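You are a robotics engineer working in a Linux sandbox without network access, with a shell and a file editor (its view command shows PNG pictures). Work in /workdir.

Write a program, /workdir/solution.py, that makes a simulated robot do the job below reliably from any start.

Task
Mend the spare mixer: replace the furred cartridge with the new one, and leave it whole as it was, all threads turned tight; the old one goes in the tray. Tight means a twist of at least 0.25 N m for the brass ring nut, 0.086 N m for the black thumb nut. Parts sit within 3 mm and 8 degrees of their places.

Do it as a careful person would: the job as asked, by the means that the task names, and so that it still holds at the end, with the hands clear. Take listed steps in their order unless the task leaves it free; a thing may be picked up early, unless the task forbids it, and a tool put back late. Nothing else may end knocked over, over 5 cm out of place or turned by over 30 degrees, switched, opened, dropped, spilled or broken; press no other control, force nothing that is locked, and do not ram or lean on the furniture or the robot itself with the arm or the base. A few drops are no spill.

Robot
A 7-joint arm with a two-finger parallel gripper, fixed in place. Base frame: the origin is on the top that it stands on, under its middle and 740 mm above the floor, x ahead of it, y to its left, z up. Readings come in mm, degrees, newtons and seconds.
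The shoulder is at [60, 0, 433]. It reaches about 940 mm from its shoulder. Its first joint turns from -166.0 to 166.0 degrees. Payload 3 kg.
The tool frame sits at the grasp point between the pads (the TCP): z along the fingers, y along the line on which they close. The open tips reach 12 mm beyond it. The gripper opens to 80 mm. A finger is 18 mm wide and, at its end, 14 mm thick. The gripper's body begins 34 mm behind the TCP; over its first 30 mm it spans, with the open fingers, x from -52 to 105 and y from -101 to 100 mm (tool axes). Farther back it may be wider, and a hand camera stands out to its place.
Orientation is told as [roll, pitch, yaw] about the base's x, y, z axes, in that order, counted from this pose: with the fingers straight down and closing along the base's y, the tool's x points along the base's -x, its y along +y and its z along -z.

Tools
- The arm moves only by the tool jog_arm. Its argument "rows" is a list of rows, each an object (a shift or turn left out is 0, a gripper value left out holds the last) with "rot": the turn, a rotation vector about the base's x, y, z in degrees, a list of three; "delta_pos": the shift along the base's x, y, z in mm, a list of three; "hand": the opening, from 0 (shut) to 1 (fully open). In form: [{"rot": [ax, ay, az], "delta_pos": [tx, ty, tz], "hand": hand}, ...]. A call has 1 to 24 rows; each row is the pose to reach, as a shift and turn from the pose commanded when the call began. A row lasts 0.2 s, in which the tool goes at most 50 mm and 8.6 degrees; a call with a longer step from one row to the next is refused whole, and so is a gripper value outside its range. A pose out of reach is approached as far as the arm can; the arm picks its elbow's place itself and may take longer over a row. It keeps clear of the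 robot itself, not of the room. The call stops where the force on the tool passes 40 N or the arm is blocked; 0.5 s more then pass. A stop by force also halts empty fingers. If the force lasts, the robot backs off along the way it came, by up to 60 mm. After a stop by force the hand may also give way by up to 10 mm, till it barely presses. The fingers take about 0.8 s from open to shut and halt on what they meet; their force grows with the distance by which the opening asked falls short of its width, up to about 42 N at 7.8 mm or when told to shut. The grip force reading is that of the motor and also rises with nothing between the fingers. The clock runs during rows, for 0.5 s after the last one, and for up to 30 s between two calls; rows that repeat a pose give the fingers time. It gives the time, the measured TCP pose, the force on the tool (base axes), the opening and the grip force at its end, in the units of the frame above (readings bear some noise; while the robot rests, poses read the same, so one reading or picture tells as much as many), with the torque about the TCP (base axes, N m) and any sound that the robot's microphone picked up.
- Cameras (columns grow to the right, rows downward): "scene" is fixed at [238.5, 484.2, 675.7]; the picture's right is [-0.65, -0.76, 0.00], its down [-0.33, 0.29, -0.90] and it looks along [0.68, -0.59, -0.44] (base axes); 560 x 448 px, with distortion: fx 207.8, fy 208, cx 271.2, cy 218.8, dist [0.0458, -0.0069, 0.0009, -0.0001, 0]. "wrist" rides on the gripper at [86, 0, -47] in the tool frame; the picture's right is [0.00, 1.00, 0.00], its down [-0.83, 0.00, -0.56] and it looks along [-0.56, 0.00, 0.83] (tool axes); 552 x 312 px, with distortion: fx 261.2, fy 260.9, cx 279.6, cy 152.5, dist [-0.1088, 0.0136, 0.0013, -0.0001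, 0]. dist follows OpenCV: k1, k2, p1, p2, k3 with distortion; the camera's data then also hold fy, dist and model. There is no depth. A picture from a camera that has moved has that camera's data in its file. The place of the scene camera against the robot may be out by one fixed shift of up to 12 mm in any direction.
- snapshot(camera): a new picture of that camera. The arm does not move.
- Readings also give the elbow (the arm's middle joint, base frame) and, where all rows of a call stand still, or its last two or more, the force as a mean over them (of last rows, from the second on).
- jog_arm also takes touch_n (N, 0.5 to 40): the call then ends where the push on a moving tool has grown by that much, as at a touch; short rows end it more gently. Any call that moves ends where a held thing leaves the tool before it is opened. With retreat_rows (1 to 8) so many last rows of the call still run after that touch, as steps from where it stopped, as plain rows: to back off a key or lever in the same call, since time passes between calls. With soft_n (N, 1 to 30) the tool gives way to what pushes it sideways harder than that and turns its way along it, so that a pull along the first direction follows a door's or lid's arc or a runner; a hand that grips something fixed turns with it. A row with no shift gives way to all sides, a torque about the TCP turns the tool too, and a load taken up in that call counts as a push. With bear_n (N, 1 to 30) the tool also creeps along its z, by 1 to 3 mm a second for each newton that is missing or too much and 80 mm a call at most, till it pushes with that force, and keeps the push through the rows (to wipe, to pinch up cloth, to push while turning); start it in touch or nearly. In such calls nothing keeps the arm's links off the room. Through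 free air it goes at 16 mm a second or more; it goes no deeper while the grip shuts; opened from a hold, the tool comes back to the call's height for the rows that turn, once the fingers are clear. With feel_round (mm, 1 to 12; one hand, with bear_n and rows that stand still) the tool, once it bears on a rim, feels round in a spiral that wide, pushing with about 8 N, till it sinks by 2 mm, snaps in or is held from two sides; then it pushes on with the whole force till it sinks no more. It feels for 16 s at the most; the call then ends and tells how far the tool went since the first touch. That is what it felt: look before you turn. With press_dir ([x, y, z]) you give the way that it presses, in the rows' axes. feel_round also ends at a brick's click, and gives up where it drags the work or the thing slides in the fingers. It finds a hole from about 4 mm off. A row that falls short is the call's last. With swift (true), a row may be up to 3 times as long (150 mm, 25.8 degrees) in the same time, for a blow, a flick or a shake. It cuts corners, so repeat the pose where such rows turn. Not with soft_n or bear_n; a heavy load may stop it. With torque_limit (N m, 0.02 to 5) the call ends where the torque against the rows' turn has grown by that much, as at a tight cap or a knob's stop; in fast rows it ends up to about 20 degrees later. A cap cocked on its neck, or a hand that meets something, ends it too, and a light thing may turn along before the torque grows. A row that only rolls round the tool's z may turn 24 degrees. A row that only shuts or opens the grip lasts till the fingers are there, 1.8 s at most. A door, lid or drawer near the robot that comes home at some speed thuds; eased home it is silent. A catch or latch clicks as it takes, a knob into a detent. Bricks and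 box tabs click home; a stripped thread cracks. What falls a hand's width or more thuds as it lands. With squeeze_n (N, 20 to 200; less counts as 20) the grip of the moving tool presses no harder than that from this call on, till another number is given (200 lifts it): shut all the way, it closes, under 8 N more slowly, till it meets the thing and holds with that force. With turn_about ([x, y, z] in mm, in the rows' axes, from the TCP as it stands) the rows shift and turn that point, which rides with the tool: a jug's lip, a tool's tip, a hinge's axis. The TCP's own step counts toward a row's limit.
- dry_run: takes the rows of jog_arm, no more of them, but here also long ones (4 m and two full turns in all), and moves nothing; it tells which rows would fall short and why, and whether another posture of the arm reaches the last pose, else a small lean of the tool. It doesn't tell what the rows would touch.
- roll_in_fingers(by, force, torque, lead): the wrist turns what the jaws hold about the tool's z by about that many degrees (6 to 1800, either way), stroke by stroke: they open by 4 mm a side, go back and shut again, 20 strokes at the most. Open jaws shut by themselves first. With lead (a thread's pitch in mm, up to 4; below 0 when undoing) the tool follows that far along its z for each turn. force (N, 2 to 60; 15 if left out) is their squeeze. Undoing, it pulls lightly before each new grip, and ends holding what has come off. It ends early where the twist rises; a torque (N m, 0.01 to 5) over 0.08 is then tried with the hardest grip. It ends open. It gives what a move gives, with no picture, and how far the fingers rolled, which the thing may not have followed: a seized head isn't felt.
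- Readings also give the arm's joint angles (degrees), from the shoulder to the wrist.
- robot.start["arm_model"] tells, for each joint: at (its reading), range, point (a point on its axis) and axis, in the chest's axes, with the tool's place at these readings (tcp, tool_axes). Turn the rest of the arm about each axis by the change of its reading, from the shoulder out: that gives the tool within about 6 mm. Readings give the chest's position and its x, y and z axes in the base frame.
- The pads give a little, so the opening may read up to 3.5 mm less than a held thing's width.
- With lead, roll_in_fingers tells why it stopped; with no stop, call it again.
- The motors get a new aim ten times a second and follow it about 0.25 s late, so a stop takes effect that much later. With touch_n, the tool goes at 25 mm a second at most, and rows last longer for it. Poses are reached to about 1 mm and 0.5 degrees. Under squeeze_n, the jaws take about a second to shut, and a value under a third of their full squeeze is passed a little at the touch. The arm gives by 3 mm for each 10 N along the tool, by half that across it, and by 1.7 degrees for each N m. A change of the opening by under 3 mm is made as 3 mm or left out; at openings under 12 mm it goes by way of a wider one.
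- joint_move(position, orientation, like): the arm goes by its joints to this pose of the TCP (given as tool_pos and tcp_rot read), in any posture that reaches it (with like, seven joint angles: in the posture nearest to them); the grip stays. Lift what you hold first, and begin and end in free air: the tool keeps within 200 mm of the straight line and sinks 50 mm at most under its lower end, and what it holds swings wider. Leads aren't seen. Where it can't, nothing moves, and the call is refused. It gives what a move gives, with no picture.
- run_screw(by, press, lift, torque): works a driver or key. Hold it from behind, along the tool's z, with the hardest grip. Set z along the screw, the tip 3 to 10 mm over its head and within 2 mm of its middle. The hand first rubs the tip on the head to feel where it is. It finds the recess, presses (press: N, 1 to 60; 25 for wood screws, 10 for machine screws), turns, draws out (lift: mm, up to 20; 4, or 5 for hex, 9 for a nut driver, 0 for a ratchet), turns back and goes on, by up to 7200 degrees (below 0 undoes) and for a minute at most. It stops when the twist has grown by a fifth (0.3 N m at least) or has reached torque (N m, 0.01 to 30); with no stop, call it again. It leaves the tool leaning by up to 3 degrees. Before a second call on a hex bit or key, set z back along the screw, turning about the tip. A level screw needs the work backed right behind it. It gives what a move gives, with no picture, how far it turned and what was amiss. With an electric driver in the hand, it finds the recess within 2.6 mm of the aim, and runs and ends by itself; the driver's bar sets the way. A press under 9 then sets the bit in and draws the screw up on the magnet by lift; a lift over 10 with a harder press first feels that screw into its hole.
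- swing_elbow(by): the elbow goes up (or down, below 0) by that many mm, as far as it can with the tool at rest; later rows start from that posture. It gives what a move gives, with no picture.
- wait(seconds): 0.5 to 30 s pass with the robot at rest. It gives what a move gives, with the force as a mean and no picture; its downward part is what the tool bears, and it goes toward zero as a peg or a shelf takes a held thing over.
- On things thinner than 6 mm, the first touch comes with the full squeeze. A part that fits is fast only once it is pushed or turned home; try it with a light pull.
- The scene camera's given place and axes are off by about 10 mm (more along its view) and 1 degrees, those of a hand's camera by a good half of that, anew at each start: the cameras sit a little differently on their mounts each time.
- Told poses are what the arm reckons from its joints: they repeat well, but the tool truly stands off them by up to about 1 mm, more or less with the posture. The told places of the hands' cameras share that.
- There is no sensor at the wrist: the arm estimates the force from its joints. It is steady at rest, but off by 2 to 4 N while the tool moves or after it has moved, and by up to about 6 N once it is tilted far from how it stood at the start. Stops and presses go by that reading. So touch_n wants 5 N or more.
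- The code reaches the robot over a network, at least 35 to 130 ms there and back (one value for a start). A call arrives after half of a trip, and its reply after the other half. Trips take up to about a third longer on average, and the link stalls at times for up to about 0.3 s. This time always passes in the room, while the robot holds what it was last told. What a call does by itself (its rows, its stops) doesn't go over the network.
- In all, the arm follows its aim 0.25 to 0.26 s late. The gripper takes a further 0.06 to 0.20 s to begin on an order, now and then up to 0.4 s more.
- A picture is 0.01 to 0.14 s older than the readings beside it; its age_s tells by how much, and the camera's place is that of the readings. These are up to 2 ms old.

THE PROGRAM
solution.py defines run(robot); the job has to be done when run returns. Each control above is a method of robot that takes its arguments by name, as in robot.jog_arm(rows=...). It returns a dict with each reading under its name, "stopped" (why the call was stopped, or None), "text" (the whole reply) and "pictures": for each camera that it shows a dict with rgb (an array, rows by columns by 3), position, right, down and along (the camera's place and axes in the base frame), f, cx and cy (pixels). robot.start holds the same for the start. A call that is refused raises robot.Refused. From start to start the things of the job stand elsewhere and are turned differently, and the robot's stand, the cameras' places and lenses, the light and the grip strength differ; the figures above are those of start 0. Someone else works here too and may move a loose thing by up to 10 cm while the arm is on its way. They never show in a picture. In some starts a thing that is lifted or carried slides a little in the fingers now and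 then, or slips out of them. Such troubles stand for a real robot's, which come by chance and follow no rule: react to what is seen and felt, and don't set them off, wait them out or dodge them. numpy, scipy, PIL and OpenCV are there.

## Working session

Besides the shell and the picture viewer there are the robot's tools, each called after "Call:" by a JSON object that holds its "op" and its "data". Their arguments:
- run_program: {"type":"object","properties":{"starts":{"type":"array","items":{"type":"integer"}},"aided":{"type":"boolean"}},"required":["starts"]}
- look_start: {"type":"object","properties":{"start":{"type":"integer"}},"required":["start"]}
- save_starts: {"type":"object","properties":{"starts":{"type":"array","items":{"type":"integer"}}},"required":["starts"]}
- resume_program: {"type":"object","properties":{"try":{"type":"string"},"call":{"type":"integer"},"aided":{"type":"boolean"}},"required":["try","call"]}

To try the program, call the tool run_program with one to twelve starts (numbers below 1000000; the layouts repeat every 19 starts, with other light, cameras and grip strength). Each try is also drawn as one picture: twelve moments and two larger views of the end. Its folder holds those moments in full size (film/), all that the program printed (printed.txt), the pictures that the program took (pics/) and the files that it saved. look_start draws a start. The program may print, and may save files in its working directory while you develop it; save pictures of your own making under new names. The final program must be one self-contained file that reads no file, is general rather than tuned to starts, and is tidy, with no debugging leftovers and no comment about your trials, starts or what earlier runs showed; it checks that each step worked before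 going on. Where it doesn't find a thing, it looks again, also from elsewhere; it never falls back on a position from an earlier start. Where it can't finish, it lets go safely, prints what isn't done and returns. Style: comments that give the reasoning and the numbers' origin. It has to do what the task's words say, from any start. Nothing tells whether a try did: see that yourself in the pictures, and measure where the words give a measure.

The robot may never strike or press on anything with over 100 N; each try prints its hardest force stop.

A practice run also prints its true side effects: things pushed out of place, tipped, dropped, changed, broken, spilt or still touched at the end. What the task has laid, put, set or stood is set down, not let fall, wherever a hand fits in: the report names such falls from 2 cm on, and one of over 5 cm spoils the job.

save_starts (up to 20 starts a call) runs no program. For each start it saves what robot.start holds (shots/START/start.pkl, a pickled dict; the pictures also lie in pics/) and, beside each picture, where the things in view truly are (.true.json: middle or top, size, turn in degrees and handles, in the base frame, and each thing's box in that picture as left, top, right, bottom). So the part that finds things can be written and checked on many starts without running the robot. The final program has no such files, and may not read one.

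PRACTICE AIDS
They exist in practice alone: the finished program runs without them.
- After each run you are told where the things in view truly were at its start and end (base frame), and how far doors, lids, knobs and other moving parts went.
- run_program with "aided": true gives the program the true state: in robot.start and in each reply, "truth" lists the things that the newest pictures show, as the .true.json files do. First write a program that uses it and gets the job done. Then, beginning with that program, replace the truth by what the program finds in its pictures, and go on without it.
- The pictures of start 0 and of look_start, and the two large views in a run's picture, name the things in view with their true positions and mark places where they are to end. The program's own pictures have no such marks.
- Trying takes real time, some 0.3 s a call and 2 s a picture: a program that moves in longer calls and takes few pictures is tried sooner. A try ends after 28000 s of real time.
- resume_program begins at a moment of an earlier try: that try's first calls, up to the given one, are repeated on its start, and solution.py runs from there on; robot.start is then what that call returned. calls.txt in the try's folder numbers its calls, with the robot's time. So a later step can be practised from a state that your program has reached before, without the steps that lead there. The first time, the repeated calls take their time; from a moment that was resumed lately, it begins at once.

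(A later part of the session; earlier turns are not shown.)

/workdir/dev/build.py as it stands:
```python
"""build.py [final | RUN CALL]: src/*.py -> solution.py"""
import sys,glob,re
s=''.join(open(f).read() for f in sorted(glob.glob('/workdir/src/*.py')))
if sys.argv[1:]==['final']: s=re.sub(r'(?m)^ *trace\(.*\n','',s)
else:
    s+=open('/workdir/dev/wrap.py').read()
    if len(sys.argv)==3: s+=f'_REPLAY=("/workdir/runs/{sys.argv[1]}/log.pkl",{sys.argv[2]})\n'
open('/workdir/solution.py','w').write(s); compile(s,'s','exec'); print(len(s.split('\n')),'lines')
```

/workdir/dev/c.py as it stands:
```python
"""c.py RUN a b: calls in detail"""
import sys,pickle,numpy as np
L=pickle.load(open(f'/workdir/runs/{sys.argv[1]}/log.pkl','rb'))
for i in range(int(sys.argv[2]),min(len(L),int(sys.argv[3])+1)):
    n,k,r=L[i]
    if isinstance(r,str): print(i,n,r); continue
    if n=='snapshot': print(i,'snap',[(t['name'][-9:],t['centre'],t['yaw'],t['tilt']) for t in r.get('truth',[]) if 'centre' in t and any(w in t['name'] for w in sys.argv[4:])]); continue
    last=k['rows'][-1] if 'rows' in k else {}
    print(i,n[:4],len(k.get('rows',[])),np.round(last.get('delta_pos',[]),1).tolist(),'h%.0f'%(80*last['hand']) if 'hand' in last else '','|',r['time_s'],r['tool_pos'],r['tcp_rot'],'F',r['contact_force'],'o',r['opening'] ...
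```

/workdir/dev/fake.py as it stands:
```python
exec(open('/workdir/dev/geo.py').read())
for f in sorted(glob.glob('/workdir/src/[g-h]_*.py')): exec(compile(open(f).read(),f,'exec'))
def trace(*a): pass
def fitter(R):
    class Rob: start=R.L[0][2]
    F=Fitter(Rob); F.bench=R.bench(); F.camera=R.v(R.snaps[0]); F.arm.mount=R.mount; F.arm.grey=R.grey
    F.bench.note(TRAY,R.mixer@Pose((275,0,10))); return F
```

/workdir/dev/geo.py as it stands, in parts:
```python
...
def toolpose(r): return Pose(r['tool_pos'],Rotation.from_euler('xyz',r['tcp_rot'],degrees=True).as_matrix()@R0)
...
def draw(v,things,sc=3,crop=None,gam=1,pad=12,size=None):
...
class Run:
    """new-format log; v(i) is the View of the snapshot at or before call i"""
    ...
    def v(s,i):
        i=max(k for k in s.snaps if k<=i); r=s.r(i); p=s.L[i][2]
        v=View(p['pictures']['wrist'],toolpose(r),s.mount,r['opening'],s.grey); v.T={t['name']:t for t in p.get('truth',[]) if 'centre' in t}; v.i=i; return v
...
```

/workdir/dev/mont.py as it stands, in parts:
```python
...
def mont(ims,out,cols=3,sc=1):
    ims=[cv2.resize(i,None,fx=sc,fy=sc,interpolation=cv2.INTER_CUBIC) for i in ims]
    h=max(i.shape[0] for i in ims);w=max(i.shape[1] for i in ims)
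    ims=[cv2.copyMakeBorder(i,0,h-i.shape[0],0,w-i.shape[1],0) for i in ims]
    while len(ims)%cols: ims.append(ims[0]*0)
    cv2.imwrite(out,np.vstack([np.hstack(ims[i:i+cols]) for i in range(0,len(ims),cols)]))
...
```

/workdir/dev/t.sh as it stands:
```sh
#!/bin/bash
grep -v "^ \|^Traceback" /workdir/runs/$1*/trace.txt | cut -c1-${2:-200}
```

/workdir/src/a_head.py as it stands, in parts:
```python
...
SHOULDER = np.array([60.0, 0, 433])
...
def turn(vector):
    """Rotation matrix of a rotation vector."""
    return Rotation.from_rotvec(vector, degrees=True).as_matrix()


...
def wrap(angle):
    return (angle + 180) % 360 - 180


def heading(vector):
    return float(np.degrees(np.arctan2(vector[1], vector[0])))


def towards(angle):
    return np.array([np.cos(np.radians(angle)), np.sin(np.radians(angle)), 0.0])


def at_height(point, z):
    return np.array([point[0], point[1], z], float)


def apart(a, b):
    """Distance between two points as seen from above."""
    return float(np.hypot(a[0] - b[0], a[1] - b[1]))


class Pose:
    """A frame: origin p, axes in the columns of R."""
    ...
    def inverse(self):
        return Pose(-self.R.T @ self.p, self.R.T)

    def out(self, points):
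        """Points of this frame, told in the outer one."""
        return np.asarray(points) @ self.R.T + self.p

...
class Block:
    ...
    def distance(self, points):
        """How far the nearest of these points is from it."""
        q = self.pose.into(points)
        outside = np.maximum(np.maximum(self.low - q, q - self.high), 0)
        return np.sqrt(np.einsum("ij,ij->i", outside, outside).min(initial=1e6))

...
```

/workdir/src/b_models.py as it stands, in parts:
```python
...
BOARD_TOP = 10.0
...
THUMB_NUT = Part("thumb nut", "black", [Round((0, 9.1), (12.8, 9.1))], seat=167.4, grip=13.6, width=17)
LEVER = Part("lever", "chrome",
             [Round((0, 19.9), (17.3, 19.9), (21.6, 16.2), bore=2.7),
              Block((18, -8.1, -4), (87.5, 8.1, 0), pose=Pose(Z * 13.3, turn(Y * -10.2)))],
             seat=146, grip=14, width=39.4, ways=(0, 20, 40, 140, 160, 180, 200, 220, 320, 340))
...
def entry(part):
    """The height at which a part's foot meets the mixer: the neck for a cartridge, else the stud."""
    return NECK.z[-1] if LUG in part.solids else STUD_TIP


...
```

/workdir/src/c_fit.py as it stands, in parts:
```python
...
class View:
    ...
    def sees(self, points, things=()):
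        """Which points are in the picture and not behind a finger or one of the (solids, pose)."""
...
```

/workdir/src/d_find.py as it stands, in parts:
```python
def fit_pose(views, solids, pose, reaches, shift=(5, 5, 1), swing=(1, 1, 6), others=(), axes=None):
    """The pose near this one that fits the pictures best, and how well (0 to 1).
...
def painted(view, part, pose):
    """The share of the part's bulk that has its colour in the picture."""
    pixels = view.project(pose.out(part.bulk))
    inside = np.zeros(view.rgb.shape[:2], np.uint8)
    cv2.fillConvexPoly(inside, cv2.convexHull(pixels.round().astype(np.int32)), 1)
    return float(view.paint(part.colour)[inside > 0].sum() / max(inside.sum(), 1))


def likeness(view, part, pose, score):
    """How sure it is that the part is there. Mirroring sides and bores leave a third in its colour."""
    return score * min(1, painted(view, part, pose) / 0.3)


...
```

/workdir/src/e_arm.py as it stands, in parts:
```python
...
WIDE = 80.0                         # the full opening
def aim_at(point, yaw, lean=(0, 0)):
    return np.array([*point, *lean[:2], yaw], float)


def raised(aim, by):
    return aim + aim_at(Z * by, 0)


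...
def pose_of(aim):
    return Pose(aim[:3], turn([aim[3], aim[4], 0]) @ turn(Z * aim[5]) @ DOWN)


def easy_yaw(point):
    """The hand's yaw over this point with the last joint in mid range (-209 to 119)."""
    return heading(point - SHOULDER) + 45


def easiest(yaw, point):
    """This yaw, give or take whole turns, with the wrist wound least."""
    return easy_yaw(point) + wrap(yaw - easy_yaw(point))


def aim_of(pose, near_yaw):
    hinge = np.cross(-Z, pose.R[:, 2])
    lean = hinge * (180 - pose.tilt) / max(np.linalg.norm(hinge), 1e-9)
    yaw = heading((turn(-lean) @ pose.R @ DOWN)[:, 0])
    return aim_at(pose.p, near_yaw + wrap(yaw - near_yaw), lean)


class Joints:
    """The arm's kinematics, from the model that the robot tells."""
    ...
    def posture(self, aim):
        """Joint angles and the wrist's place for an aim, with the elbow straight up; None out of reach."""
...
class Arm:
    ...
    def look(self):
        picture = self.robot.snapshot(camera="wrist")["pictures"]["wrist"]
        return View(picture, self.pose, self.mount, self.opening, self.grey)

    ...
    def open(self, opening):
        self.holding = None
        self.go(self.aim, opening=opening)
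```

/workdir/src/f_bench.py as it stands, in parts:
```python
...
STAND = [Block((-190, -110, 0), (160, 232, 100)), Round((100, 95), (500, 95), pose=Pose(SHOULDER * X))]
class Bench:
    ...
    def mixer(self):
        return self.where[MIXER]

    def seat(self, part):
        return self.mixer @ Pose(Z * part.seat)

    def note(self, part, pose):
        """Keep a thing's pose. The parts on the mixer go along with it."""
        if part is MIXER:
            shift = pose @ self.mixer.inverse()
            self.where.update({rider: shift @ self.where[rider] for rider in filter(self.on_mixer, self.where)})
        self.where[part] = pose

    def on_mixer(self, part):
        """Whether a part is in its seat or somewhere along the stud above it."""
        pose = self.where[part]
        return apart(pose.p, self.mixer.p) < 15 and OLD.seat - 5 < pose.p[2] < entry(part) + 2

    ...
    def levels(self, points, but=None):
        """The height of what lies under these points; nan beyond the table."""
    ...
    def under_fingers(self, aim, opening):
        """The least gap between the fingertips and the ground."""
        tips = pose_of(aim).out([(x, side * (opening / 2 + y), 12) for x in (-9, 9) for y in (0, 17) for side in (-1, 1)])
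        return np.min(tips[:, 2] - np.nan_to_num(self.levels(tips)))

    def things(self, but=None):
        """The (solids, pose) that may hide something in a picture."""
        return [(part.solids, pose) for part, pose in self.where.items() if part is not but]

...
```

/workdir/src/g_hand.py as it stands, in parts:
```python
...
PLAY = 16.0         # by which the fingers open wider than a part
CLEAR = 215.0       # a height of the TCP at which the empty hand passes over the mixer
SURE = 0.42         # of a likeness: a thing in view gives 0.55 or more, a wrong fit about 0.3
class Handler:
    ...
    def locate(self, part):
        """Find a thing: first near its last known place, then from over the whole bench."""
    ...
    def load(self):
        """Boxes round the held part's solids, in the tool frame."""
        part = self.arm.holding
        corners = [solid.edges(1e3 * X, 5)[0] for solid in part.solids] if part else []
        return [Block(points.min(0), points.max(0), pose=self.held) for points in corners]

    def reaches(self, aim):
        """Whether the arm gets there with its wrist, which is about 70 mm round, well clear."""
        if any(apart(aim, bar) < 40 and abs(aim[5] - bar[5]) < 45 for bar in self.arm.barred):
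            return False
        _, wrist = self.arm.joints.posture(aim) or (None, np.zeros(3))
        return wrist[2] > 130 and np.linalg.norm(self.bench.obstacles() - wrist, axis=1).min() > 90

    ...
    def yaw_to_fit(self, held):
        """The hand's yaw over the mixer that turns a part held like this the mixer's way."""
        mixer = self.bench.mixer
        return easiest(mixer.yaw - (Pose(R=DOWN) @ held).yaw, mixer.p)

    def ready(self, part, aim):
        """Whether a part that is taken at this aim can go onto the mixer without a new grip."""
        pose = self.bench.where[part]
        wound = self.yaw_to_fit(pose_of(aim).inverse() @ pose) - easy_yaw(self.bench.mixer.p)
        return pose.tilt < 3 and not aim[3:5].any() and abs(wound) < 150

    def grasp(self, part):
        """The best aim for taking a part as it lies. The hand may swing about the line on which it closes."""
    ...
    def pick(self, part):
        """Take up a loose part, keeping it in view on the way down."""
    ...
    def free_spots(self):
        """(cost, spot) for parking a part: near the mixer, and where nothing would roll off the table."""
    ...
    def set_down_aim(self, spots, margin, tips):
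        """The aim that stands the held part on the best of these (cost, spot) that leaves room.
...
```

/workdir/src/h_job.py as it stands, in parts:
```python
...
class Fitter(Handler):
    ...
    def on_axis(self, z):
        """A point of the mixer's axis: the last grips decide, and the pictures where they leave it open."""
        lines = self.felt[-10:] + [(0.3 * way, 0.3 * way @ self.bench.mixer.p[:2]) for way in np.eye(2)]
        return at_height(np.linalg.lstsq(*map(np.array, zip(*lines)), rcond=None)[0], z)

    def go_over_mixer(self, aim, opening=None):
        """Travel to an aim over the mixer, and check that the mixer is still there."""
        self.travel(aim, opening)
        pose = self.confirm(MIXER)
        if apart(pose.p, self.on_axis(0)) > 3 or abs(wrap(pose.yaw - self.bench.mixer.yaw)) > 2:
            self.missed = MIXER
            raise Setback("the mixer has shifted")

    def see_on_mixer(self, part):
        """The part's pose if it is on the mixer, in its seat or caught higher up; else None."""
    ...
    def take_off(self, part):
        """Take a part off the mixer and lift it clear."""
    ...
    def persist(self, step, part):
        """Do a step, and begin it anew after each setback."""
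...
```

```bash
cd /workdir && python - <<'E'
import sys; sys.path.insert(0,'/workdir/dev'); from ed import ed
ed('g',
'''        pose, axes = view.tool @ self.held, view.tool.R
''','''        pose, axes = view.tool @ self.held, view.tool.R
        if view.sees(pose.out(part.bulk)).mean() < 0.3:     # held crosswise, it is behind the fingers
            return True
''',
'''        free, best = max((fit_pose(''','''        swings = range(-12, 13, 12) if score > 0.6 else range(-84, 85, 12)
        free, best = max((fit_pose(''',
'for swing in (-12, 0, 12))','for swing in swings)',
'''        lying = 45 < pose.tilt < 135
''','''        lying = 20 < pose.tilt < 160
''',
'''            tool, room = pose_of(aim), bench.room(aim, obstacles, part.width + PLAY)
            if room > 2 and all(''','''            ledge = max(0, 1 - bench.under_fingers(aim, part.width + PLAY))     # like the board's edge
            aim = raised(aim, ledge)
            tool, room = pose_of(aim), bench.room(aim, obstacles, part.width + PLAY)
            if room > 2 and ledge < 11 and all(''',
'''                                - 2 * min(room, 12), aim))''','''                                + 5 * ledge - 2 * min(room, 12), aim))''',
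('    def ready(','    def grasp('),'''    def ready(self, part, aim):
        """Whether a part that is taken at this aim can go onto the mixer without a new grip."""
        pose = self.bench.where[part]
        wound = self.yaw_to_fit(pose_of(aim).inverse() @ pose) - easy_yaw(self.bench.mixer.p)
        return pose.tilt < 3 and not aim[3:5].any() and abs(wound) < 150 and aim[2] < pose.p[2] + part.grip + 2

''',
('    def free_spots(','    def set_down_aim('),'''    def free_spots(self):
        """(cost, spot) for parking a part: near the mixer, yet with room all round for the hand and for rolling."""
        bench, found = self.bench, []
        spots = bench.board.out([(x, y, 0) for x in range(-235, 320, 15) for y in range(-180, 241, 15)])
        for spot, level, inland in zip(spots, bench.levels(spots), bench.inland(spots)):
            way, reach = apart(spot, bench.mixer.p), apart(spot, SHOULDER)
            cramped = np.maximum(0, [130 - inland, 160 - STAND[0].distance([spot]), 170 - way, reach - 650]).sum()
            if level in (0, BOARD_TOP) and 310 < reach < 720:
                found.append((way / 10 + cramped / 3, at_height(spot, level)))
        return found

''',
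'''            if room > 6 and cost < best and self.reaches(option) and all(
                    bench.room(raised(option, by), obstacles, part.width, load) > 6 for by in range(30, 160, 25)):
                best, aim = cost, option
''','''            if cost < best and room > 6 and bench.under_fingers(option, WIDE) > -2 and self.reaches(option) and all(
                    bench.room(raised(option, by), obstacles, part.width, load) > 6 for by in range(30, 160, 25)):
                best, aim = cost, option
''')
ed('h',('    def see_on_mixer(','    # ---- taking apart'),'''    def see_on_mixer(self, part, attitudes):
        """The likeness and pose of a part on the mixer, in its seat or caught higher up, from two sides."""
        bench, views = self.bench, []
        for yaw in sorted((easiest(bench.mixer.yaw + angle, bench.mixer.p) for angle in (-45, 60)),
                          key=lambda yaw: abs(yaw - self.arm.aim[5])):
            self.go_over_mixer(aim_at(self.on_axis(CLEAR + 10), yaw), WIDE)
            views.append(self.arm.look())
        others = bench.things(part)
        fit = max((fit_pose(views, part.solids, Pose(self.on_axis(z), bench.mixer.R @ attitude), (8, 5, 3, 2),
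                            (3, 3, 3), (3, 3, 5), others)
                   for z in np.arange(part.seat, entry(part) + 3, 6) for attitude in attitudes), key=second)
        trace("seated", part.name, fit[1], [painted(view, part, fit[0]) for view in views], fit[0].p - bench.seat(part).p, fit[0].tilt, wrap(fit[0].yaw - bench.mixer.yaw))
        return max(likeness(view, part, *fit) for view in views), fit[0]

''',
'''        pose = self.see_on_mixer(part)
''','''        like, pose = self.see_on_mixer(part, [np.eye(3)])
''','if not pose or abs(pose.p[2]','if like < SURE or abs(pose.p[2]',
'''    def remove(self, part):''','''    def take(self, part):
        """Get a part into the fingers, wherever it is."""
        if self.bench.on_mixer(part) and self.bench.where[part].tilt < 20:
            self.take_off(part)
        else:
            self.pick(part)

    def remove(self, part):''',
'''            (self.take_off if bench.on_mixer(part) else self.pick)(part)
''','''            self.take(part)
''','''            (self.take_off if self.bench.on_mixer(part) else self.pick)(part)
''','''            self.take(part)
''',
('''        pose = apart(bench.where[part].p, bench.mixer.p) < 40''','    def persist('),'''        like, pose = 0, None
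        if apart(bench.where[part].p, bench.mixer.p) < 40:
            tilts = [tilt * towards(way) for tilt in (25, 50, 75) for way in range(30, 360, 60)]
            like, pose = self.see_on_mixer(part, turn([np.zeros(3), *tilts]))
        # Some fit is always found on the mixer's many edges, so a fair one counts only if the part is nowhere else.
        if like < 0.65:
            try:
                pose = self.locate(part)
            except Trouble:
                if like < SURE:
                    raise
        bench.note(part, pose)

''')
E
cat > dev/i8.py <<'E'
exec(open('/workdir/dev/fake.py').read())
import time
R=Run('017_start47'); F=fitter(R); B=F.bench; del B.where[THUMB_NUT]
tilts = [tilt * towards(way) for tilt in (25, 50, 75) for way in range(30, 360, 60)]
F.go_over_mixer=lambda *a:None
def tr(part,calls):
    V=[R.v(i) for i in calls]; W=list(V); F.arm.look=lambda:W.pop(0); t=time.time()
    l,p=F.see_on_mixer(part,turn([np.zeros(3),*tilts])); print(part.name,l,p.p,p.tilt,p.yaw,time.time()-t)
    return [draw(v,[(part.solids,p)],1) for v in V]
ims=tr(LEVER,(99,103))
print([i for i in R.snaps if 130<i<235])
ims+=tr(LEVER,(134,134))
mont(ims,'/workdir/v/a.png',2)
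E
python dev/i8.py
```

```text
lever 0.8271082639694214 [139.5603793  425.68735735 164.78942749] 73.72890653597369 118.31621691404645 10.048395872116089
[134, 145, 150, 154, 225, 226, 230]
lever 0.677078127861023 [140.99020761 414.73972787 164.28100165] 13.602572643619647 92.21956801440447 8.159958362579346
```

View /workdir/v/a.png

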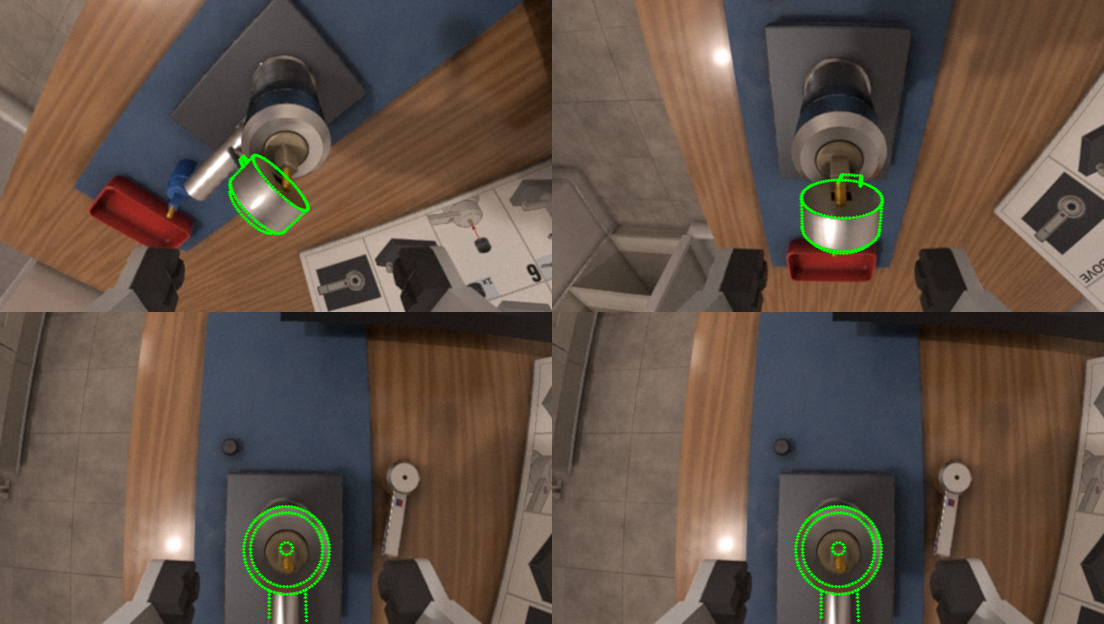

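```bash
cd /workdir && python dev/build.py
```

```text
1647 lines
```

Call:
{"op": "run_program", "data": {"starts": [47,50,51,52,53,54,55,56,57,58,61,62], "aided": true}}

```text
start 47: the program ran to its end; ended at 204 s after 121 calls; force stops 0; side effects: none; picture: runs/018_start47/film.png
truly, at the start (base frame, mm): new cartridge middle [137.0, 584.0, 50.0], turned -155.0 degrees; chrome tap lever middle [140.0, 453.0, 161.0], turned 90.0 degrees; chrome collar middle [140.0, 420.0, 127.0], turned 90.0 degrees; black thumb nut middle [140.0, 420.0, 174.0], turned 90.0 degrees; tray top [140.0, 695.0, 14.0], turned 90.0 degrees; tap leaflet middle [-243.0, 429.0, 133.0], turned 75.0 degrees; spare mixer middle [140.0, 451.0, 67.0], turned 90.0 degrees
truly, at the end (base frame, mm): new cartridge middle [137.0, 584.0, 50.0], turned -155.0 degrees; chrome tap lever middle [-41.0, 543.0, 15.0], turned 119.0 degrees; brass ring nut middle [140.0, 420.0, 125.0], turned 90.0 degrees; chrome collar middle [-25.0, 635.0, 14.0], turned 60.0 degrees; furred cartridge middle [140.0, 421.0, 135.0], turned 90.0 degrees; tray top [140.0, 695.0, 14.0], turned 90.0 degrees; tray middle [140.0, 695.0, 24.0], turned 90.0 degrees; spare mixer middle [140.0, 451.0, 67.0], turned 90.0 degrees; tap parts board middle [140.0, 450.0, 5.0], turned 90.0 degrees; tap leaflet middle [-243.0, 429.0, 133.0], turned 75.0 degrees
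Setback: a pose was out of the arm's reach.
Setback: a pose was out of the arm's reach.
Setback: a pose was out of the arm's reach.
Setback: a pose was out of the arm's reach.
Setback: a pose was out of the arm's reach.
Setback: a pose was out of the arm's reach.
Stopped, since 6 tries with the collar have failed. Not done: collar taken off, ring nut taken off, furred cartridge put in the tray, new cartridge fitted, ring nut fitted, collar fitted, lever fitted, thumb nut fitted
121 204s END cpu 18.04

start 50: the program ran to its end; ended at 87 s after 54 calls; force stops 0; side effects: none; picture: runs/018_start50/film.png
truly, at the start (base frame, mm): new cartridge middle [439.0, 595.0, 16.0], turned 86.0 degrees; chrome tap lever middle [290.0, 453.0, 161.0], turned 90.0 degrees; chrome collar middle [290.0, 420.0, 127.0], turned 90.0 degrees; black thumb nut middle [290.0, 420.0, 174.0], turned 90.0 degrees; tray top [310.0, 694.0, 14.0], turned -23.0 degrees; spare mixer middle [290.0, 451.0, 67.0], turned 90.0 degrees; tap leaflet middle [-105.0, 557.0, 133.0], turned 89.0 degrees; tap parts board middle [290.0, 450.0, 5.0], turned 90.0 degrees
truly, at the end (base frame, mm): new cartridge middle [141.0, 499.0, 40.0], turned -49.0 degrees; chrome tap lever middle [290.0, 453.0, 161.0], turned 90.0 degrees; chrome collar middle [290.0, 420.0, 127.0], turned 90.0 degrees; black thumb nut middle [290.0, 420.0, 174.0], turned 90.0 degrees; tray top [310.0, 694.0, 14.0], turned -23.0 degrees; spare mixer middle [290.0, 451.0, 67.0], turned 90.0 degrees; tap parts board middle [290.0, 450.0, 5.0], turned 90.0 degrees; tap leaflet middle [-105.0, 557.0, 133.0], turned 89.0 degrees; tray middle [310.0, 694.0, 24.0], turned -23.0 degrees
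Setback: a pose was out of the arm's reach.
Setback: a pose was out of the arm's reach.
Setback: a pose was out of the arm's reach.
Setback: a pose was out of the arm's reach.
Setback: a pose was out of the arm's reach.
Setback: a pose was out of the arm's reach.
Stopped, since 6 tries with the new cartridge have failed. Not done: new cartridge stood up, thumb nut taken off, lever taken off, collar taken off, ring nut taken off, furred cartridge put in the tray, new cartridge fitted, ring nut fitted, collar fitted, lever fitted, thumb nut fitted
54 87s END cpu 13.09

start 51: the program ran to its end; ended at 695 s after 428 calls; force stops 0; side effects: none; picture: runs/018_start51/film.png
truly, at the start (base frame, mm): new cartridge middle [571.0, 394.0, 40.0], turned -156.0 degrees; chrome tap lever middle [349.0, 363.0, 161.0], turned 45.0 degrees; chrome collar middle [325.0, 339.0, 127.0], turned 45.0 degrees; black thumb nut middle [325.0, 339.0, 174.0], turned 45.0 degrees; tray top [520.0, 534.0, 14.0], turned 45.0 degrees; spare mixer middle [347.0, 362.0, 67.0], turned 45.0 degrees; tap parts board middle [346.0, 361.0, 5.0], turned 45.0 degrees
truly, at the end (base frame, mm): chrome tap lever middle [349.0, 364.0, 161.0], turned 45.0 degrees; chrome collar middle [325.0, 340.0, 127.0], turned 45.0 degrees; black thumb nut middle [325.0, 340.0, 174.0], turned 79.0 degrees; furred cartridge middle [520.0, 536.0, 54.0], turned 46.0 degrees; tray top [519.0, 534.0, 14.0], turned 45.0 degrees; spare mixer middle [347.0, 362.0, 67.0], turned 45.0 degrees; tap parts board middle [346.0, 361.0, 5.0], turned 45.0 degrees; tray middle [519.0, 534.0, 24.0], turned 45.0 degrees
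The mixer is mended.
428 695s END cpu 36.04

start 52: the program ran to its end; ended at 652 s after 403 calls; force stops 0; side effects: none; picture: runs/018_start52/film.png
truly, at the start (base frame, mm): new cartridge middle [681.0, 216.0, 50.0], turned 105.0 degrees; chrome tap lever middle [526.0, 186.0, 161.0], turned 45.0 degrees; chrome collar middle [502.0, 163.0, 127.0], turned 45.0 degrees; black thumb nut middle [502.0, 163.0, 174.0], turned 45.0 degrees; tray top [696.0, 357.0, 14.0], turned 45.0 degrees
truly, at the end (base frame, mm): chrome tap lever middle [527.0, 186.0, 161.0], turned 43.0 degrees; chrome collar middle [503.0, 163.0, 127.0], turned 45.0 degrees; black thumb nut middle [503.0, 163.0, 174.0], turned 165.0 degrees; furred cartridge middle [697.0, 359.0, 54.0], turned 45.0 degrees; tray top [697.0, 357.0, 14.0], turned 45.0 degrees; spare mixer middle [525.0, 185.0, 67.0], turned 45.0 degrees; tap parts board middle [524.0, 184.0, 5.0], turned 45.0 degrees; tray middle [697.0, 357.0, 24.0], turned 45.0 degrees; tap leaflet middle [238.0, 439.0, 133.0], turned 59.0 degrees
Setback: the lever has slipped out of the fingers.
The mixer is mended.
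403 652s END cpu 39.00

start 53: the program ran to its end; ended at 777 s after 479 calls; force stops 0; side effects: mixer knob is still touched; picture: runs/018_start53/film.png
truly, at the start (base frame, mm): new cartridge middle [678.0, 136.0, 50.0], turned -9.0 degrees; chrome tap lever middle [526.0, 116.0, 161.0], turned 45.0 degrees; chrome collar middle [502.0, 92.0, 127.0], turned 45.0 degrees; black thumb nut middle [502.0, 92.0, 174.0], turned 45.0 degrees; tray top [696.0, 287.0, 14.0], turned 45.0 degrees; spare mixer middle [524.0, 114.0, 67.0], turned 45.0 degrees
truly, at the end (base frame, mm): new cartridge middle [504.0, 93.0, 135.0], turned 45.0 degrees; chrome tap lever middle [526.0, 116.0, 160.0], turned 45.0 degrees; chrome collar middle [502.0, 92.0, 127.0], turned 46.0 degrees; black thumb nut middle [397.0, -6.0, 199.0], turned 172.0 degrees; furred cartridge middle [698.0, 287.0, 54.0], turned 45.0 degrees; tray top [697.0, 287.0, 14.0], turned 45.0 degrees; spare mixer middle [524.0, 114.0, 67.0], turned 45.0 degrees; tap parts board middle [523.0, 113.0, 5.0], turned 45.0 degrees; tap leaflet middle [288.0, 371.0, 133.0], turned 21.0 degrees
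Setback: the thumb nut has slipped out of the fingers.
Setback: the thumb nut has slipped out of the fingers.
Setback: a pose was out of the arm's reach.
Setback: a pose was out of the arm's reach.
Setback: a pose was out of the arm's reach.
Setback: a pose was out of the arm's reach.
Setback: a pose was out of the arm's reach.
Stopped, since 6 tries with the thumb nut have failed. Not done: thumb nut fitted
479 776s END cpu 53.24

start 54: the program ran to its end; ended at 675 s after 422 calls; force stops 0; side effects: none; picture: runs/018_start54/film.png
truly, at the start (base frame, mm): new cartridge middle [233.0, 566.0, 50.0], turned 84.0 degrees; chrome tap lever middle [240.0, 403.0, 161.0], turned 90.0 degrees; chrome collar middle [240.0, 370.0, 127.0], turned 90.0 degrees; black thumb nut middle [240.0, 370.0, 174.0], turned 90.0 degrees; tray top [240.0, 645.0, 14.0], turned 90.0 degrees; tap leaflet middle [-95.0, 455.0, 133.0], turned 72.0 degrees; spare mixer middle [240.0, 401.0, 67.0], turned 90.0 degrees; tap parts board middle [240.0, 400.0, 5.0], turned 90.0 degrees; tray middle [240.0, 645.0, 24.0], turned 90.0 degrees
truly, at the end (base frame, mm): chrome tap lever middle [240.0, 404.0, 161.0], turned 90.0 degrees; chrome collar middle [240.0, 370.0, 127.0], turned 90.0 degrees; black thumb nut middle [240.0, 370.0, 174.0], turned -150.0 degrees; furred cartridge middle [241.0, 646.0, 54.0], turned 90.0 degrees; tray top [240.0, 645.0, 14.0], turned 90.0 degrees; spare mixer middle [240.0, 402.0, 67.0], turned 90.0 degrees; tap parts board middle [240.0, 400.0, 5.0], turned 90.0 degrees; tray middle [240.0, 645.0, 24.0], turned 90.0 degrees; tap leaflet middle [-95.0, 455.0, 133.0], turned 72.0 degrees
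The mixer is mended.
422 675s END cpu 33.78

start 55: the program ran to its end; ended at 800 s after 510 calls; force stops 0; side effects: none; picture: runs/018_start55/film.png
truly, at the start (base frame, mm): new cartridge middle [359.0, 694.0, 40.0], turned 148.0 degrees; chrome tap lever middle [240.0, 503.0, 161.0], turned 90.0 degrees; chrome collar middle [240.0, 470.0, 127.0], turned 90.0 degrees; black thumb nut middle [240.0, 470.0, 174.0], turned 90.0 degrees; tray top [240.0, 745.0, 14.0], turned 90.0 degrees; spare mixer middle [240.0, 501.0, 67.0], turned 90.0 degrees; tap parts board middle [240.0, 500.0, 5.0], turned 90.0 degrees; tap leaflet middle [-44.0, 538.0, 133.0], turned 98.0 degrees
truly, at the end (base frame, mm): chrome tap lever middle [240.0, 504.0, 160.0], turned 89.0 degrees; chrome collar middle [240.0, 470.0, 127.0], turned 90.0 degrees; black thumb nut middle [317.0, 233.0, 17.0], turned 149.0 degrees; furred cartridge middle [239.0, 746.0, 54.0], turned 90.0 degrees; spare mixer middle [240.0, 502.0, 67.0], turned 90.0 degrees; tap parts board middle [240.0, 500.0, 5.0], turned 90.0 degrees
Setback: the thumb nut isn't where it was.
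Setback: the fingers met something over the thumb nut.
Setback: the fingers met something over the thumb nut.
Setback: the fingers met something over the thumb nut.
Setback: the fingers met something over the thumb nut.
Setback: the fingers met something over the thumb nut.
Stopped, since 6 tries with the thumb nut have failed. Not done: thumb nut fitted
510 800s END cpu 49.77

start 56: the program ran to its end; ended at 648 s after 400 calls; force stops 0; side effects: none; picture: runs/018_start56/film.png
truly, at the start (base frame, mm): new cartridge middle [413.0, 645.0, 40.0], turned 180.0 degrees; chrome tap lever middle [290.0, 503.0, 161.0], turned 90.0 degrees; chrome collar middle [290.0, 470.0, 127.0], turned 90.0 degrees; tray top [290.0, 745.0, 14.0], turned 90.0 degrees
truly, at the end (base frame, mm): chrome tap lever middle [290.0, 504.0, 161.0], turned 90.0 degrees; chrome collar middle [290.0, 470.0, 127.0], turned 97.0 degrees; black thumb nut middle [290.0, 470.0, 174.0], turned -143.0 degrees; furred cartridge middle [288.0, 746.0, 54.0], turned 90.0 degrees; tray top [290.0, 745.0, 14.0], turned 90.0 degrees; spare mixer middle [290.0, 501.0, 67.0], turned 90.0 degrees; tap parts board middle [290.0, 500.0, 5.0], turned 90.0 degrees; tray middle [290.0, 745.0, 24.0], turned 90.0 degrees
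The mixer is mended.
400 648s END cpu 32.93

start 57: the program ran to its end; ended at 661 s after 410 calls; force stops 0; side effects: none; picture: runs/018_start57/film.png
truly, at the start (base frame, mm): new cartridge middle [655.0, 203.0, 40.0], turned 30.0 degrees; chrome tap lever middle [490.0, 222.0, 161.0], turned 45.0 degrees; chrome collar middle [467.0, 198.0, 127.0], turned 45.0 degrees; black thumb nut middle [467.0, 198.0, 174.0], turned 45.0 degrees; tray top [661.0, 393.0, 14.0], turned 45.0 degrees
truly, at the end (base frame, mm): chrome tap lever middle [252.0, 152.0, 16.0], turned -176.0 degrees; brass ring nut middle [467.0, 198.0, 125.0], turned 25.0 degrees; chrome collar middle [405.0, 534.0, 14.0], turned -7.0 degrees; black thumb nut middle [396.0, 42.0, 17.0], turned 17.0 degrees; furred cartridge middle [661.0, 395.0, 54.0], turned 45.0 degrees; tray top [661.0, 393.0, 14.0], turned 45.0 degrees; tap leaflet middle [133.0, 413.0, 133.0], turned 40.0 degrees; tray middle [661.0, 393.0, 24.0], turned 45.0 degrees; spare mixer middle [489.0, 220.0, 67.0], turned 45.0 degrees; tap parts board middle [488.0, 219.0, 5.0], turned 45.0 degrees
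Setback: the lever has slipped out of the fingers.
Setback: the collar has slipped out of the fingers.
Setback: the new cartridge has slipped out of the fingers.
Setback: the collar isn't where it was.
Setback: the collar isn't where it was.
Setback: the collar isn't where it was.
Setback: the collar isn't where it was.
Setback: the collar isn't where it was.
Setback: the collar isn't where it was.
Stopped, since 6 tries with the collar have failed. Not done: collar fitted, lever fitted, thumb nut fitted
410 660s END cpu 56.85

start 58: the program ran to its end; ended at 229 s after 142 calls; force stops 0; side effects: none; picture: runs/018_start58/film.png
truly, at the start (base frame, mm): new cartridge middle [441.0, 551.0, 17.0], turned 97.0 degrees; chrome tap lever middle [290.0, 453.0, 161.0], turned 90.0 degrees; chrome collar middle [290.0, 420.0, 127.0], turned 90.0 degrees; black thumb nut middle [290.0, 420.0, 174.0], turned 90.0 degrees; tray top [290.0, 695.0, 14.0], turned 90.0 degrees; tap leaflet middle [9.0, 550.0, 133.0], turned 89.0 degrees
truly, at the end (base frame, mm): new cartridge middle [351.0, 260.0, 50.0], turned -58.0 degrees; chrome tap lever middle [305.0, 233.0, 25.0], turned 90.0 degrees; brass ring nut middle [290.0, 420.0, 125.0], turned 90.0 degrees; chrome collar middle [320.0, 575.0, 24.0], turned 90.0 degrees; black thumb nut middle [230.0, 590.0, 17.0], turned 67.0 degrees; furred cartridge middle [290.0, 421.0, 135.0], turned 90.0 degrees; tray top [290.0, 695.0, 14.0], turned 90.0 degrees; tray middle [290.0, 695.0, 24.0], turned 90.0 degrees; spare mixer middle [290.0, 451.0, 67.0], turned 90.0 degrees; tap parts board middle [290.0, 450.0, 5.0], turned 90.0 degrees; tap leaflet middle [9.0, 550.0, 133.0], turned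 89.0 degrees
Setback: a pose was out of the arm's reach.
Setback: a pose was out of the arm's reach.
Setback: a pose was out of the arm's reach.
Setback: a pose was out of the arm's reach.
Setback: a pose was out of the arm's reach.
Setback: a pose was out of the arm's reach.
Stopped, since 6 tries with the collar have failed. Not done: collar taken off, ring nut taken off, furred cartridge put in the tray, new cartridge fitted, ring nut fitted, collar fitted, lever fitted, thumb nut fitted
142 229s END cpu 22.94

start 61: the program ran to its end; ended at 711 s after 460 calls; force stops 0; side effects: none; picture: runs/018_start61/film.png
truly, at the start (base frame, mm): new cartridge middle [397.0, 558.0, 19.0], turned -89.0 degrees; chrome tap lever middle [240.0, 403.0, 161.0], turned 90.0 degrees; chrome collar middle [240.0, 370.0, 127.0], turned 90.0 degrees; black thumb nut middle [240.0, 370.0, 174.0], turned 90.0 degrees; tray top [240.0, 645.0, 14.0], turned 90.0 degrees; tap leaflet middle [-163.0, 448.0, 133.0], turned 95.0 degrees
truly, at the end (base frame, mm): chrome tap lever middle [241.0, 404.0, 161.0], turned 89.0 degrees; chrome collar middle [241.0, 370.0, 127.0], turned -174.0 degrees; black thumb nut middle [241.0, 370.0, 174.0], turned -177.0 degrees; furred cartridge middle [239.0, 646.0, 54.0], turned 88.0 degrees; tray top [240.0, 645.0, 14.0], turned 90.0 degrees; spare mixer middle [241.0, 402.0, 67.0], turned 90.0 degrees; tap parts board middle [240.0, 400.0, 5.0], turned 90.0 degrees; tray middle [240.0, 645.0, 24.0], turned 90.0 degrees
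Setback: the fingers missed the collar.
The mixer is mended.
460 711s END cpu 44.85

start 62: the program ran to its end; ended at 653 s after 412 calls; force stops 0; side effects: none; picture: runs/018_start62/film.png
truly, at the start (base frame, mm): new cartridge middle [244.0, 440.0, 50.0], turned 68.0 degrees; chrome tap lever middle [340.0, 453.0, 161.0], turned 90.0 degrees; chrome collar middle [340.0, 420.0, 127.0], turned 90.0 degrees; black thumb nut middle [340.0, 420.0, 174.0], turned 90.0 degrees; tray top [340.0, 695.0, 14.0], turned 90.0 degrees; tap leaflet middle [-20.0, 458.0, 133.0], turned 72.0 degrees
truly, at the end (base frame, mm): chrome tap lever middle [340.0, 454.0, 161.0], turned 90.0 degrees; chrome collar middle [340.0, 420.0, 127.0], turned 90.0 degrees; black thumb nut middle [340.0, 420.0, 174.0], turned -153.0 degrees; furred cartridge middle [340.0, 695.0, 54.0], turned 90.0 degrees; tray top [340.0, 695.0, 14.0], turned 90.0 degrees; spare mixer middle [340.0, 451.0, 67.0], turned 90.0 degrees; tap parts board middle [340.0, 450.0, 5.0], turned 90.0 degrees; tray middle [340.0, 695.0, 24.0], turned 90.0 degrees; tap leaflet middle [-20.0, 458.0, 133.0], turned 72.0 degrees
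The mixer is mended.
412 653s END cpu 35.30
```

```bash
cd /workdir; cat > dev/sb.sh <<'E'
#!/bin/bash
# sb.sh RUN before after max width: context of setbacks
/workdir/dev/t.sh $1 ${5:-190} | grep -v " felt \| press \|confirm mixer" | grep -B${2:-3} -A${3:-0} -m${4:-2} "SETBACK\|TROUBLE\|Error"
E
chmod +x dev/sb.sh; for s in 47 50 58; do echo == $s; dev/sb.sh 018_start$s 3 0 2 260; done; python dev/c.py 018_start50 46 51;  python dev/c.py 018_start47 113 117
```

```text
== 47
106 185s hold collar 0.83 0.36 free 0.85 [0.11 0.11 -1.15] 3.45 False
107 192s down collar [0.53 -0.04 -0.05 -0.01 0.18 0.14] 3.50 [-24.5 635.5 0.00]
109 194s !! jog_arm ft_torque: [0.42, -0.38, 0.09] | out of reach, approached as far as the arm can: row 4 (row 4: the arm is stretched; short by 13.0 mm and 0.0 degrees)
109 194s SETBACK a pose was out of the arm's reach
111 196s !! jog_arm ft_torque: [0.28, -0.32, 0.09] | out of reach, approached as far as the arm can: row 1 (row 1: the arm is stretched; short by 7.0 mm and 0.0 degrees)
111 196s SETBACK a pose was out of the arm's reach
== 50
34 60s put new cartridge [140.1 499.3 62.7 -68.0 -0.11 90.1] 17.53
40 74s down new cartridge [-0.02 0.37 0.19 -0.10 0.13 -0.03] 2.50 [140.0 499.9 0.00]
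42 76s !! jog_arm ft_torque: [-0.23, -0.2, 0.66] | out of reach, approached as far as the arm can: row 3 (row 3: the arm is stretched; short by 6.0 mm and 0.0 degrees)
42 76s SETBACK a pose was out of the arm's reach
44 78s !! jog_arm ft_torque: [-0.15, -0.16, 0.82] | out of reach, approached as far as the arm can: row 1 (row 1: the arm is stretched; short by 12.0 mm and 0.0 degrees)
44 78s SETBACK a pose was out of the arm's reach
== 58
127 211s hold collar 0.91 0.40 free 0.87 [0.36 -0.16 -0.81] 0.41 False
128 217s down collar [-0.26 -0.05 0.41 -0.00 0.23 -0.09] 1.00 [319.8 575.7 10.0]
130 220s !! jog_arm ft_torque: [-0.13, -0.31, -0.03] | out of reach, approached as far as the arm can: row 3 (row 3: the arm is stretched; short by 10.0 mm and 0.0 degrees)
130 220s SETBACK a pose was out of the arm's reach
132 221s !! jog_arm ft_torque: [0.02, -0.11, -0.09] | out of reach, approached as far as the arm can: row 1 (row 1: the arm is stretched; short by 10.0 mm and 0.0 degrees)
132 221s SETBACK a pose was out of the arm's reach
46 jog_ 4 [-0.1, 46.3, 18.8]  | 79.8 [140.5, 529.3, 77.2] [0.2, 67.8, 90.3] F [-6.4, 0.4, 1.0] o 24.7 0.0  
47 jog_ 1 [0.0, 0.0, 0.0] h25 | 80.7 [140.5, 529.4, 77.4] [0.2, 67.8, 90.3] F [-6.3, 0.5, 0.8] o 24.7 0.1  
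48 jog_ 4 [-0.1, 46.3, 18.9]  | 81.5 [139.8, 530.6, 78.6] [0.2, 67.7, 90.2] F [-5.5, -0.2, -0.3] o 24.7 0.1  
49 jog_ 1 [0.0, 0.0, 0.0] h25 | 82.4 [139.8, 530.5, 78.6] [0.2, 67.7, 90.3] F [-5.6, -0.2, -0.3] o 24.7 0.0  
50 jog_ 4 [0.0, 46.3, 19.0]  | 83.2 [139.9, 530.2, 79.3] [0.1, 67.8, 90.2] F [-6.0, 0.8, 0.1] o 24.7 0.1  
51 jog_ 1 [0.0, 0.0, 0.0] h25 | 84.1 [140.0, 530.4, 79.4] [0.1, 67.7, 90.2] F [-6.1, 0.8, 0.2] o 24.7 0.1  
113 jog_ 4 [16.2, 27.8, 38.3]  | 197.4 [-8.7, 657.1, 59.4] [0.3, 40.1, 60.4] F [-1.7, -1.2, -0.6] o 68.5 0.0  
114 jog_ 1 [0.0, 0.0, 0.0] h68 | 198.2 [-8.8, 657.1, 59.3] [0.3, 40.0, 60.4] F [-1.7, -1.1, -0.4] o 68.5 0.1  
115 jog_ 4 [16.1, 27.9, 38.2]  | 199.0 [-6.4, 658.3, 64.0] [0.3, 40.1, 60.4] F [-1.0, -0.7, 0.8] o 68.5 0.0  
116 jog_ 1 [0.0, 0.0, 0.0] h68 | 199.8 [-6.1, 658.4, 64.1] [0.3, 40.0, 60.4] F [-1.0, -0.7, 0.8] o 68.5 0.1  
117 jog_ 4 [16.1, 27.9, 38.2]  | 200.7 [-4.1, 659.8, 69.8] [0.3, 40.0, 60.3] F [-0.6, -1.1, 0.3] o 68.5 0.0  
```

```bash
cd /workdir && cat > dev/i9.py <<'E'
exec(open('/workdir/dev/fake.py').read())
for d in sorted(glob.glob('/workdir/runs/'+sys.argv[1]+'*')):
    L=pickle.load(open(d+'/log.pkl','rb')); J=Joints(L[0][2]); n=0
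    Q=np.array([r['joint angles'] for _,_,r in L if isinstance(r,dict) and 'joint angles' in r]); print(d[-7:],'q4 min',Q[:,3].min(),'q2 max',Q[:,1].max(),'q7',Q[:,6].min(),Q[:,6].max())
    for i,(_,k,r) in enumerate(L):
        if isinstance(r,dict) and 'out of reach' in r['text'] and n<2:
            n+=1; a=aim_of(toolpose(r),heading(toolpose(r).p-SHOULDER)-r['joint angles'][6]); P=J.posture(a)
            print('  ',i,r['joint angles'],P and (P[0].round(),np.linalg.norm(P[1]-SHOULDER).round()),r['text'].split('out of reach')[1][36:120].split('\n')[0])
E
python dev/i9.py 018; dev/sb.sh 018_start53 8 0 4 200
```

```text
start47 q4 min 24.7 q2 max 90.2 q7 -176.9 112.6
   109 [88.0, 88.7, 6.9, 28.1, 12.4, 98.4, 28.1] None row 4 (row 4: the arm is stretched; short by 13.0 mm and 0.0 degrees)
   111 [88.0, 90.2, 7.1, 24.7, 12.1, 100.3, 28.4] None row 1 (row 1: the arm is stretched; short by 7.0 mm and 0.0 degrees)
start50 q4 min 26.8 q2 max 91.2 q7 -177.9 79.8
   42 [83.9, 90.5, 0.7, 28.5, -7.5, 128.7, -6.4] None row 3 (row 3: the arm is stretched; short by 6.0 mm and 0.0 degrees)
   44 [85.5, 89.1, -3.9, 30.9, -3.5, 127.5, -7.7] None row 1 (row 1: the arm is stretched; short by 12.0 mm and 0.0 degrees)
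start51 q4 min 82.9 q2 max 58.6 q7 -181.9 95.8
start52 q4 min 73.8 q2 max 62.8 q7 -178.3 74.8
start53 q4 min 85.4 q2 max 98.8 q7 -178.9 119.1
   469 [-143.1, 98.8, 55.7, 169.7, -115.5, 53.9, 119.1] None row 9 (row 9: joint 2, 7 at its end (1 is at the shoulder); short by 3.0 mm and 4.0 
   471 [-143.7, 98.6, 55.7, 169.4, -114.1, 53.4, 118.6] None row 1 (row 1: joint 2, 7 at its end (1 is at the shoulder); short by 9.0 mm and 6.0 
start54 q4 min 81.6 q2 max 62.6 q7 -173.8 83.0
start55 q4 min 39.6 q2 max 80.8 q7 -179.5 83.7
start56 q4 min 48.5 q2 max 75.8 q7 -179.9 76.5
start57 q4 min 70.6 q2 max 61.9 q7 -181.0 76.2
start58 q4 min 26.9 q2 max 88.7 q7 -178.6 94.1
   130 [71.7, 88.7, -3.8, 27.0, -9.0, 102.3, -18.9] None row 3 (row 3: the arm is stretched; short by 10.0 mm and 0.0 degrees)
   132 [72.3, 87.5, -5.3, 28.6, -7.6, 101.7, -19.1] None row 1 (row 1: the arm is stretched; short by 10.0 mm and 0.0 degrees)
start61 q4 min 53.9 q2 max 77.7 q7 -184.8 82.3
start62 q4 min 66.6 q2 max 66.5 q7 -165.2 91.3
24 43s sight new cartridge ((0.67 [676.2 139.8 8.09] 0.63) (0.42 [680.7 120.8 28.7] 89.81) (0.20 [599.4 57.8 23.7] 90.21))
24 43s examine new cartridge (0.68 0.63) [676.5 136.9 10.0] 0.00 0.01
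31 59s grip thumb nut 17.00 [0.16 0.09 0.00 0.04 0.13 -0.15]
43 82s pull 0.23 0.00 -8.40
50 93s pull 0.43 0.00 -10.20
57 104s pull -0.07 2.50 -0.70
60 108s put thumb nut [431.7 -63.7 22.1 -0.00 0.00 45.0] 18.08
61 112s !! jog_arm ft_torque: [-0.22, 0.34, -0.13] | heard: thud | stopped in row 16: the held thing left the tool; the commanded pose is now the measured one
61 112s SETBACK the thumb nut has slipped out of the fingers
--
389 626s sight thumb nut ((0.86 [404.7 -54.5 22.8] 179.76) (0.85 [404.7 -54.5 10.0] 0.24) (0.64 [395.8 -53.0 19.8] 90.16))
389 626s examine thumb nut (0.78 0.89) [405.2 -54.6 21.4] 178.51 -0.01
389 626s pick thumb nut [405.4 -54.5 25.4 10.0 17.3 150.0]
393 637s confirm thumb nut 0.82 0.54 [-2.04 1.23 0.38] 0.10
395 638s confirm thumb nut 0.96 0.50 [1.49 -1.22 1.58] 0.10
399 644s grip thumb nut 17.00 [0.29 -0.19 0.58 -0.04 -0.21 0.09]
400 646s put thumb nut [360.6 -49.5 25.6 31.6 -33.4 -136.5] 30.96
403 656s !! jog_arm ft_torque: [-0.09, 0.08, 0.11] | stopped in row 13: the held thing left the tool; the commanded pose is now the measured one
403 656s SETBACK the thumb nut has slipped out of the fingers
--
453 741s sight thumb nut ((0.52 [580.3 243.9 23.3] 179.94) (0.51 [580.3 243.9 10.5] 0.07) (0.50 [591.3 240.2 18.4] 90.11))
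453 741s examine thumb nut (0.68 0.56) [581.4 249.4 18.1] 94.40 -38.34
453 741s pick thumb nut [586.4 245.4 25.7 -15.6 -19.5 141.4]
457 749s confirm thumb nut 0.91 0.73 [0.05 0.81 0.12] -0.55
459 750s confirm thumb nut 0.86 0.67 [0.09 -0.32 0.87] 0.42
465 758s grip thumb nut 16.70 [-0.41 0.11 -0.27 -0.26 -0.05 0.47]
466 759s put thumb nut [365.5 -45.0 27.2 33.0 -32.0 -134.1] 24.67
469 769s !! jog_arm ft_torque: [-0.32, 0.43, 0.08] | out of reach, approached as far as the arm can: row 9 (row 9: joint 2, 7 at its end (1 is at the shoulder); short by 3.0 mm and 4.0 degrees)
469 769s SETBACK a pose was out of the arm's reach
470 769s hold thumb nut 0.92 2.32 free 0.97 [-1.90 -0.02 0.11] 2.00 False
470 769s put thumb nut [397.2 -75.5 25.2 31.6 -30.6 -134.1] 24.42
471 770s !! jog_arm ft_torque: [-0.34, 0.24, 0.3] | out of reach, approached as far as the arm can: row 1 (row 1: joint 2, 7 at its end (1 is at the shoulder); short by 9.0 mm and 6.0 degrees)
471 770s SETBACK a pose was out of the arm's reach
```

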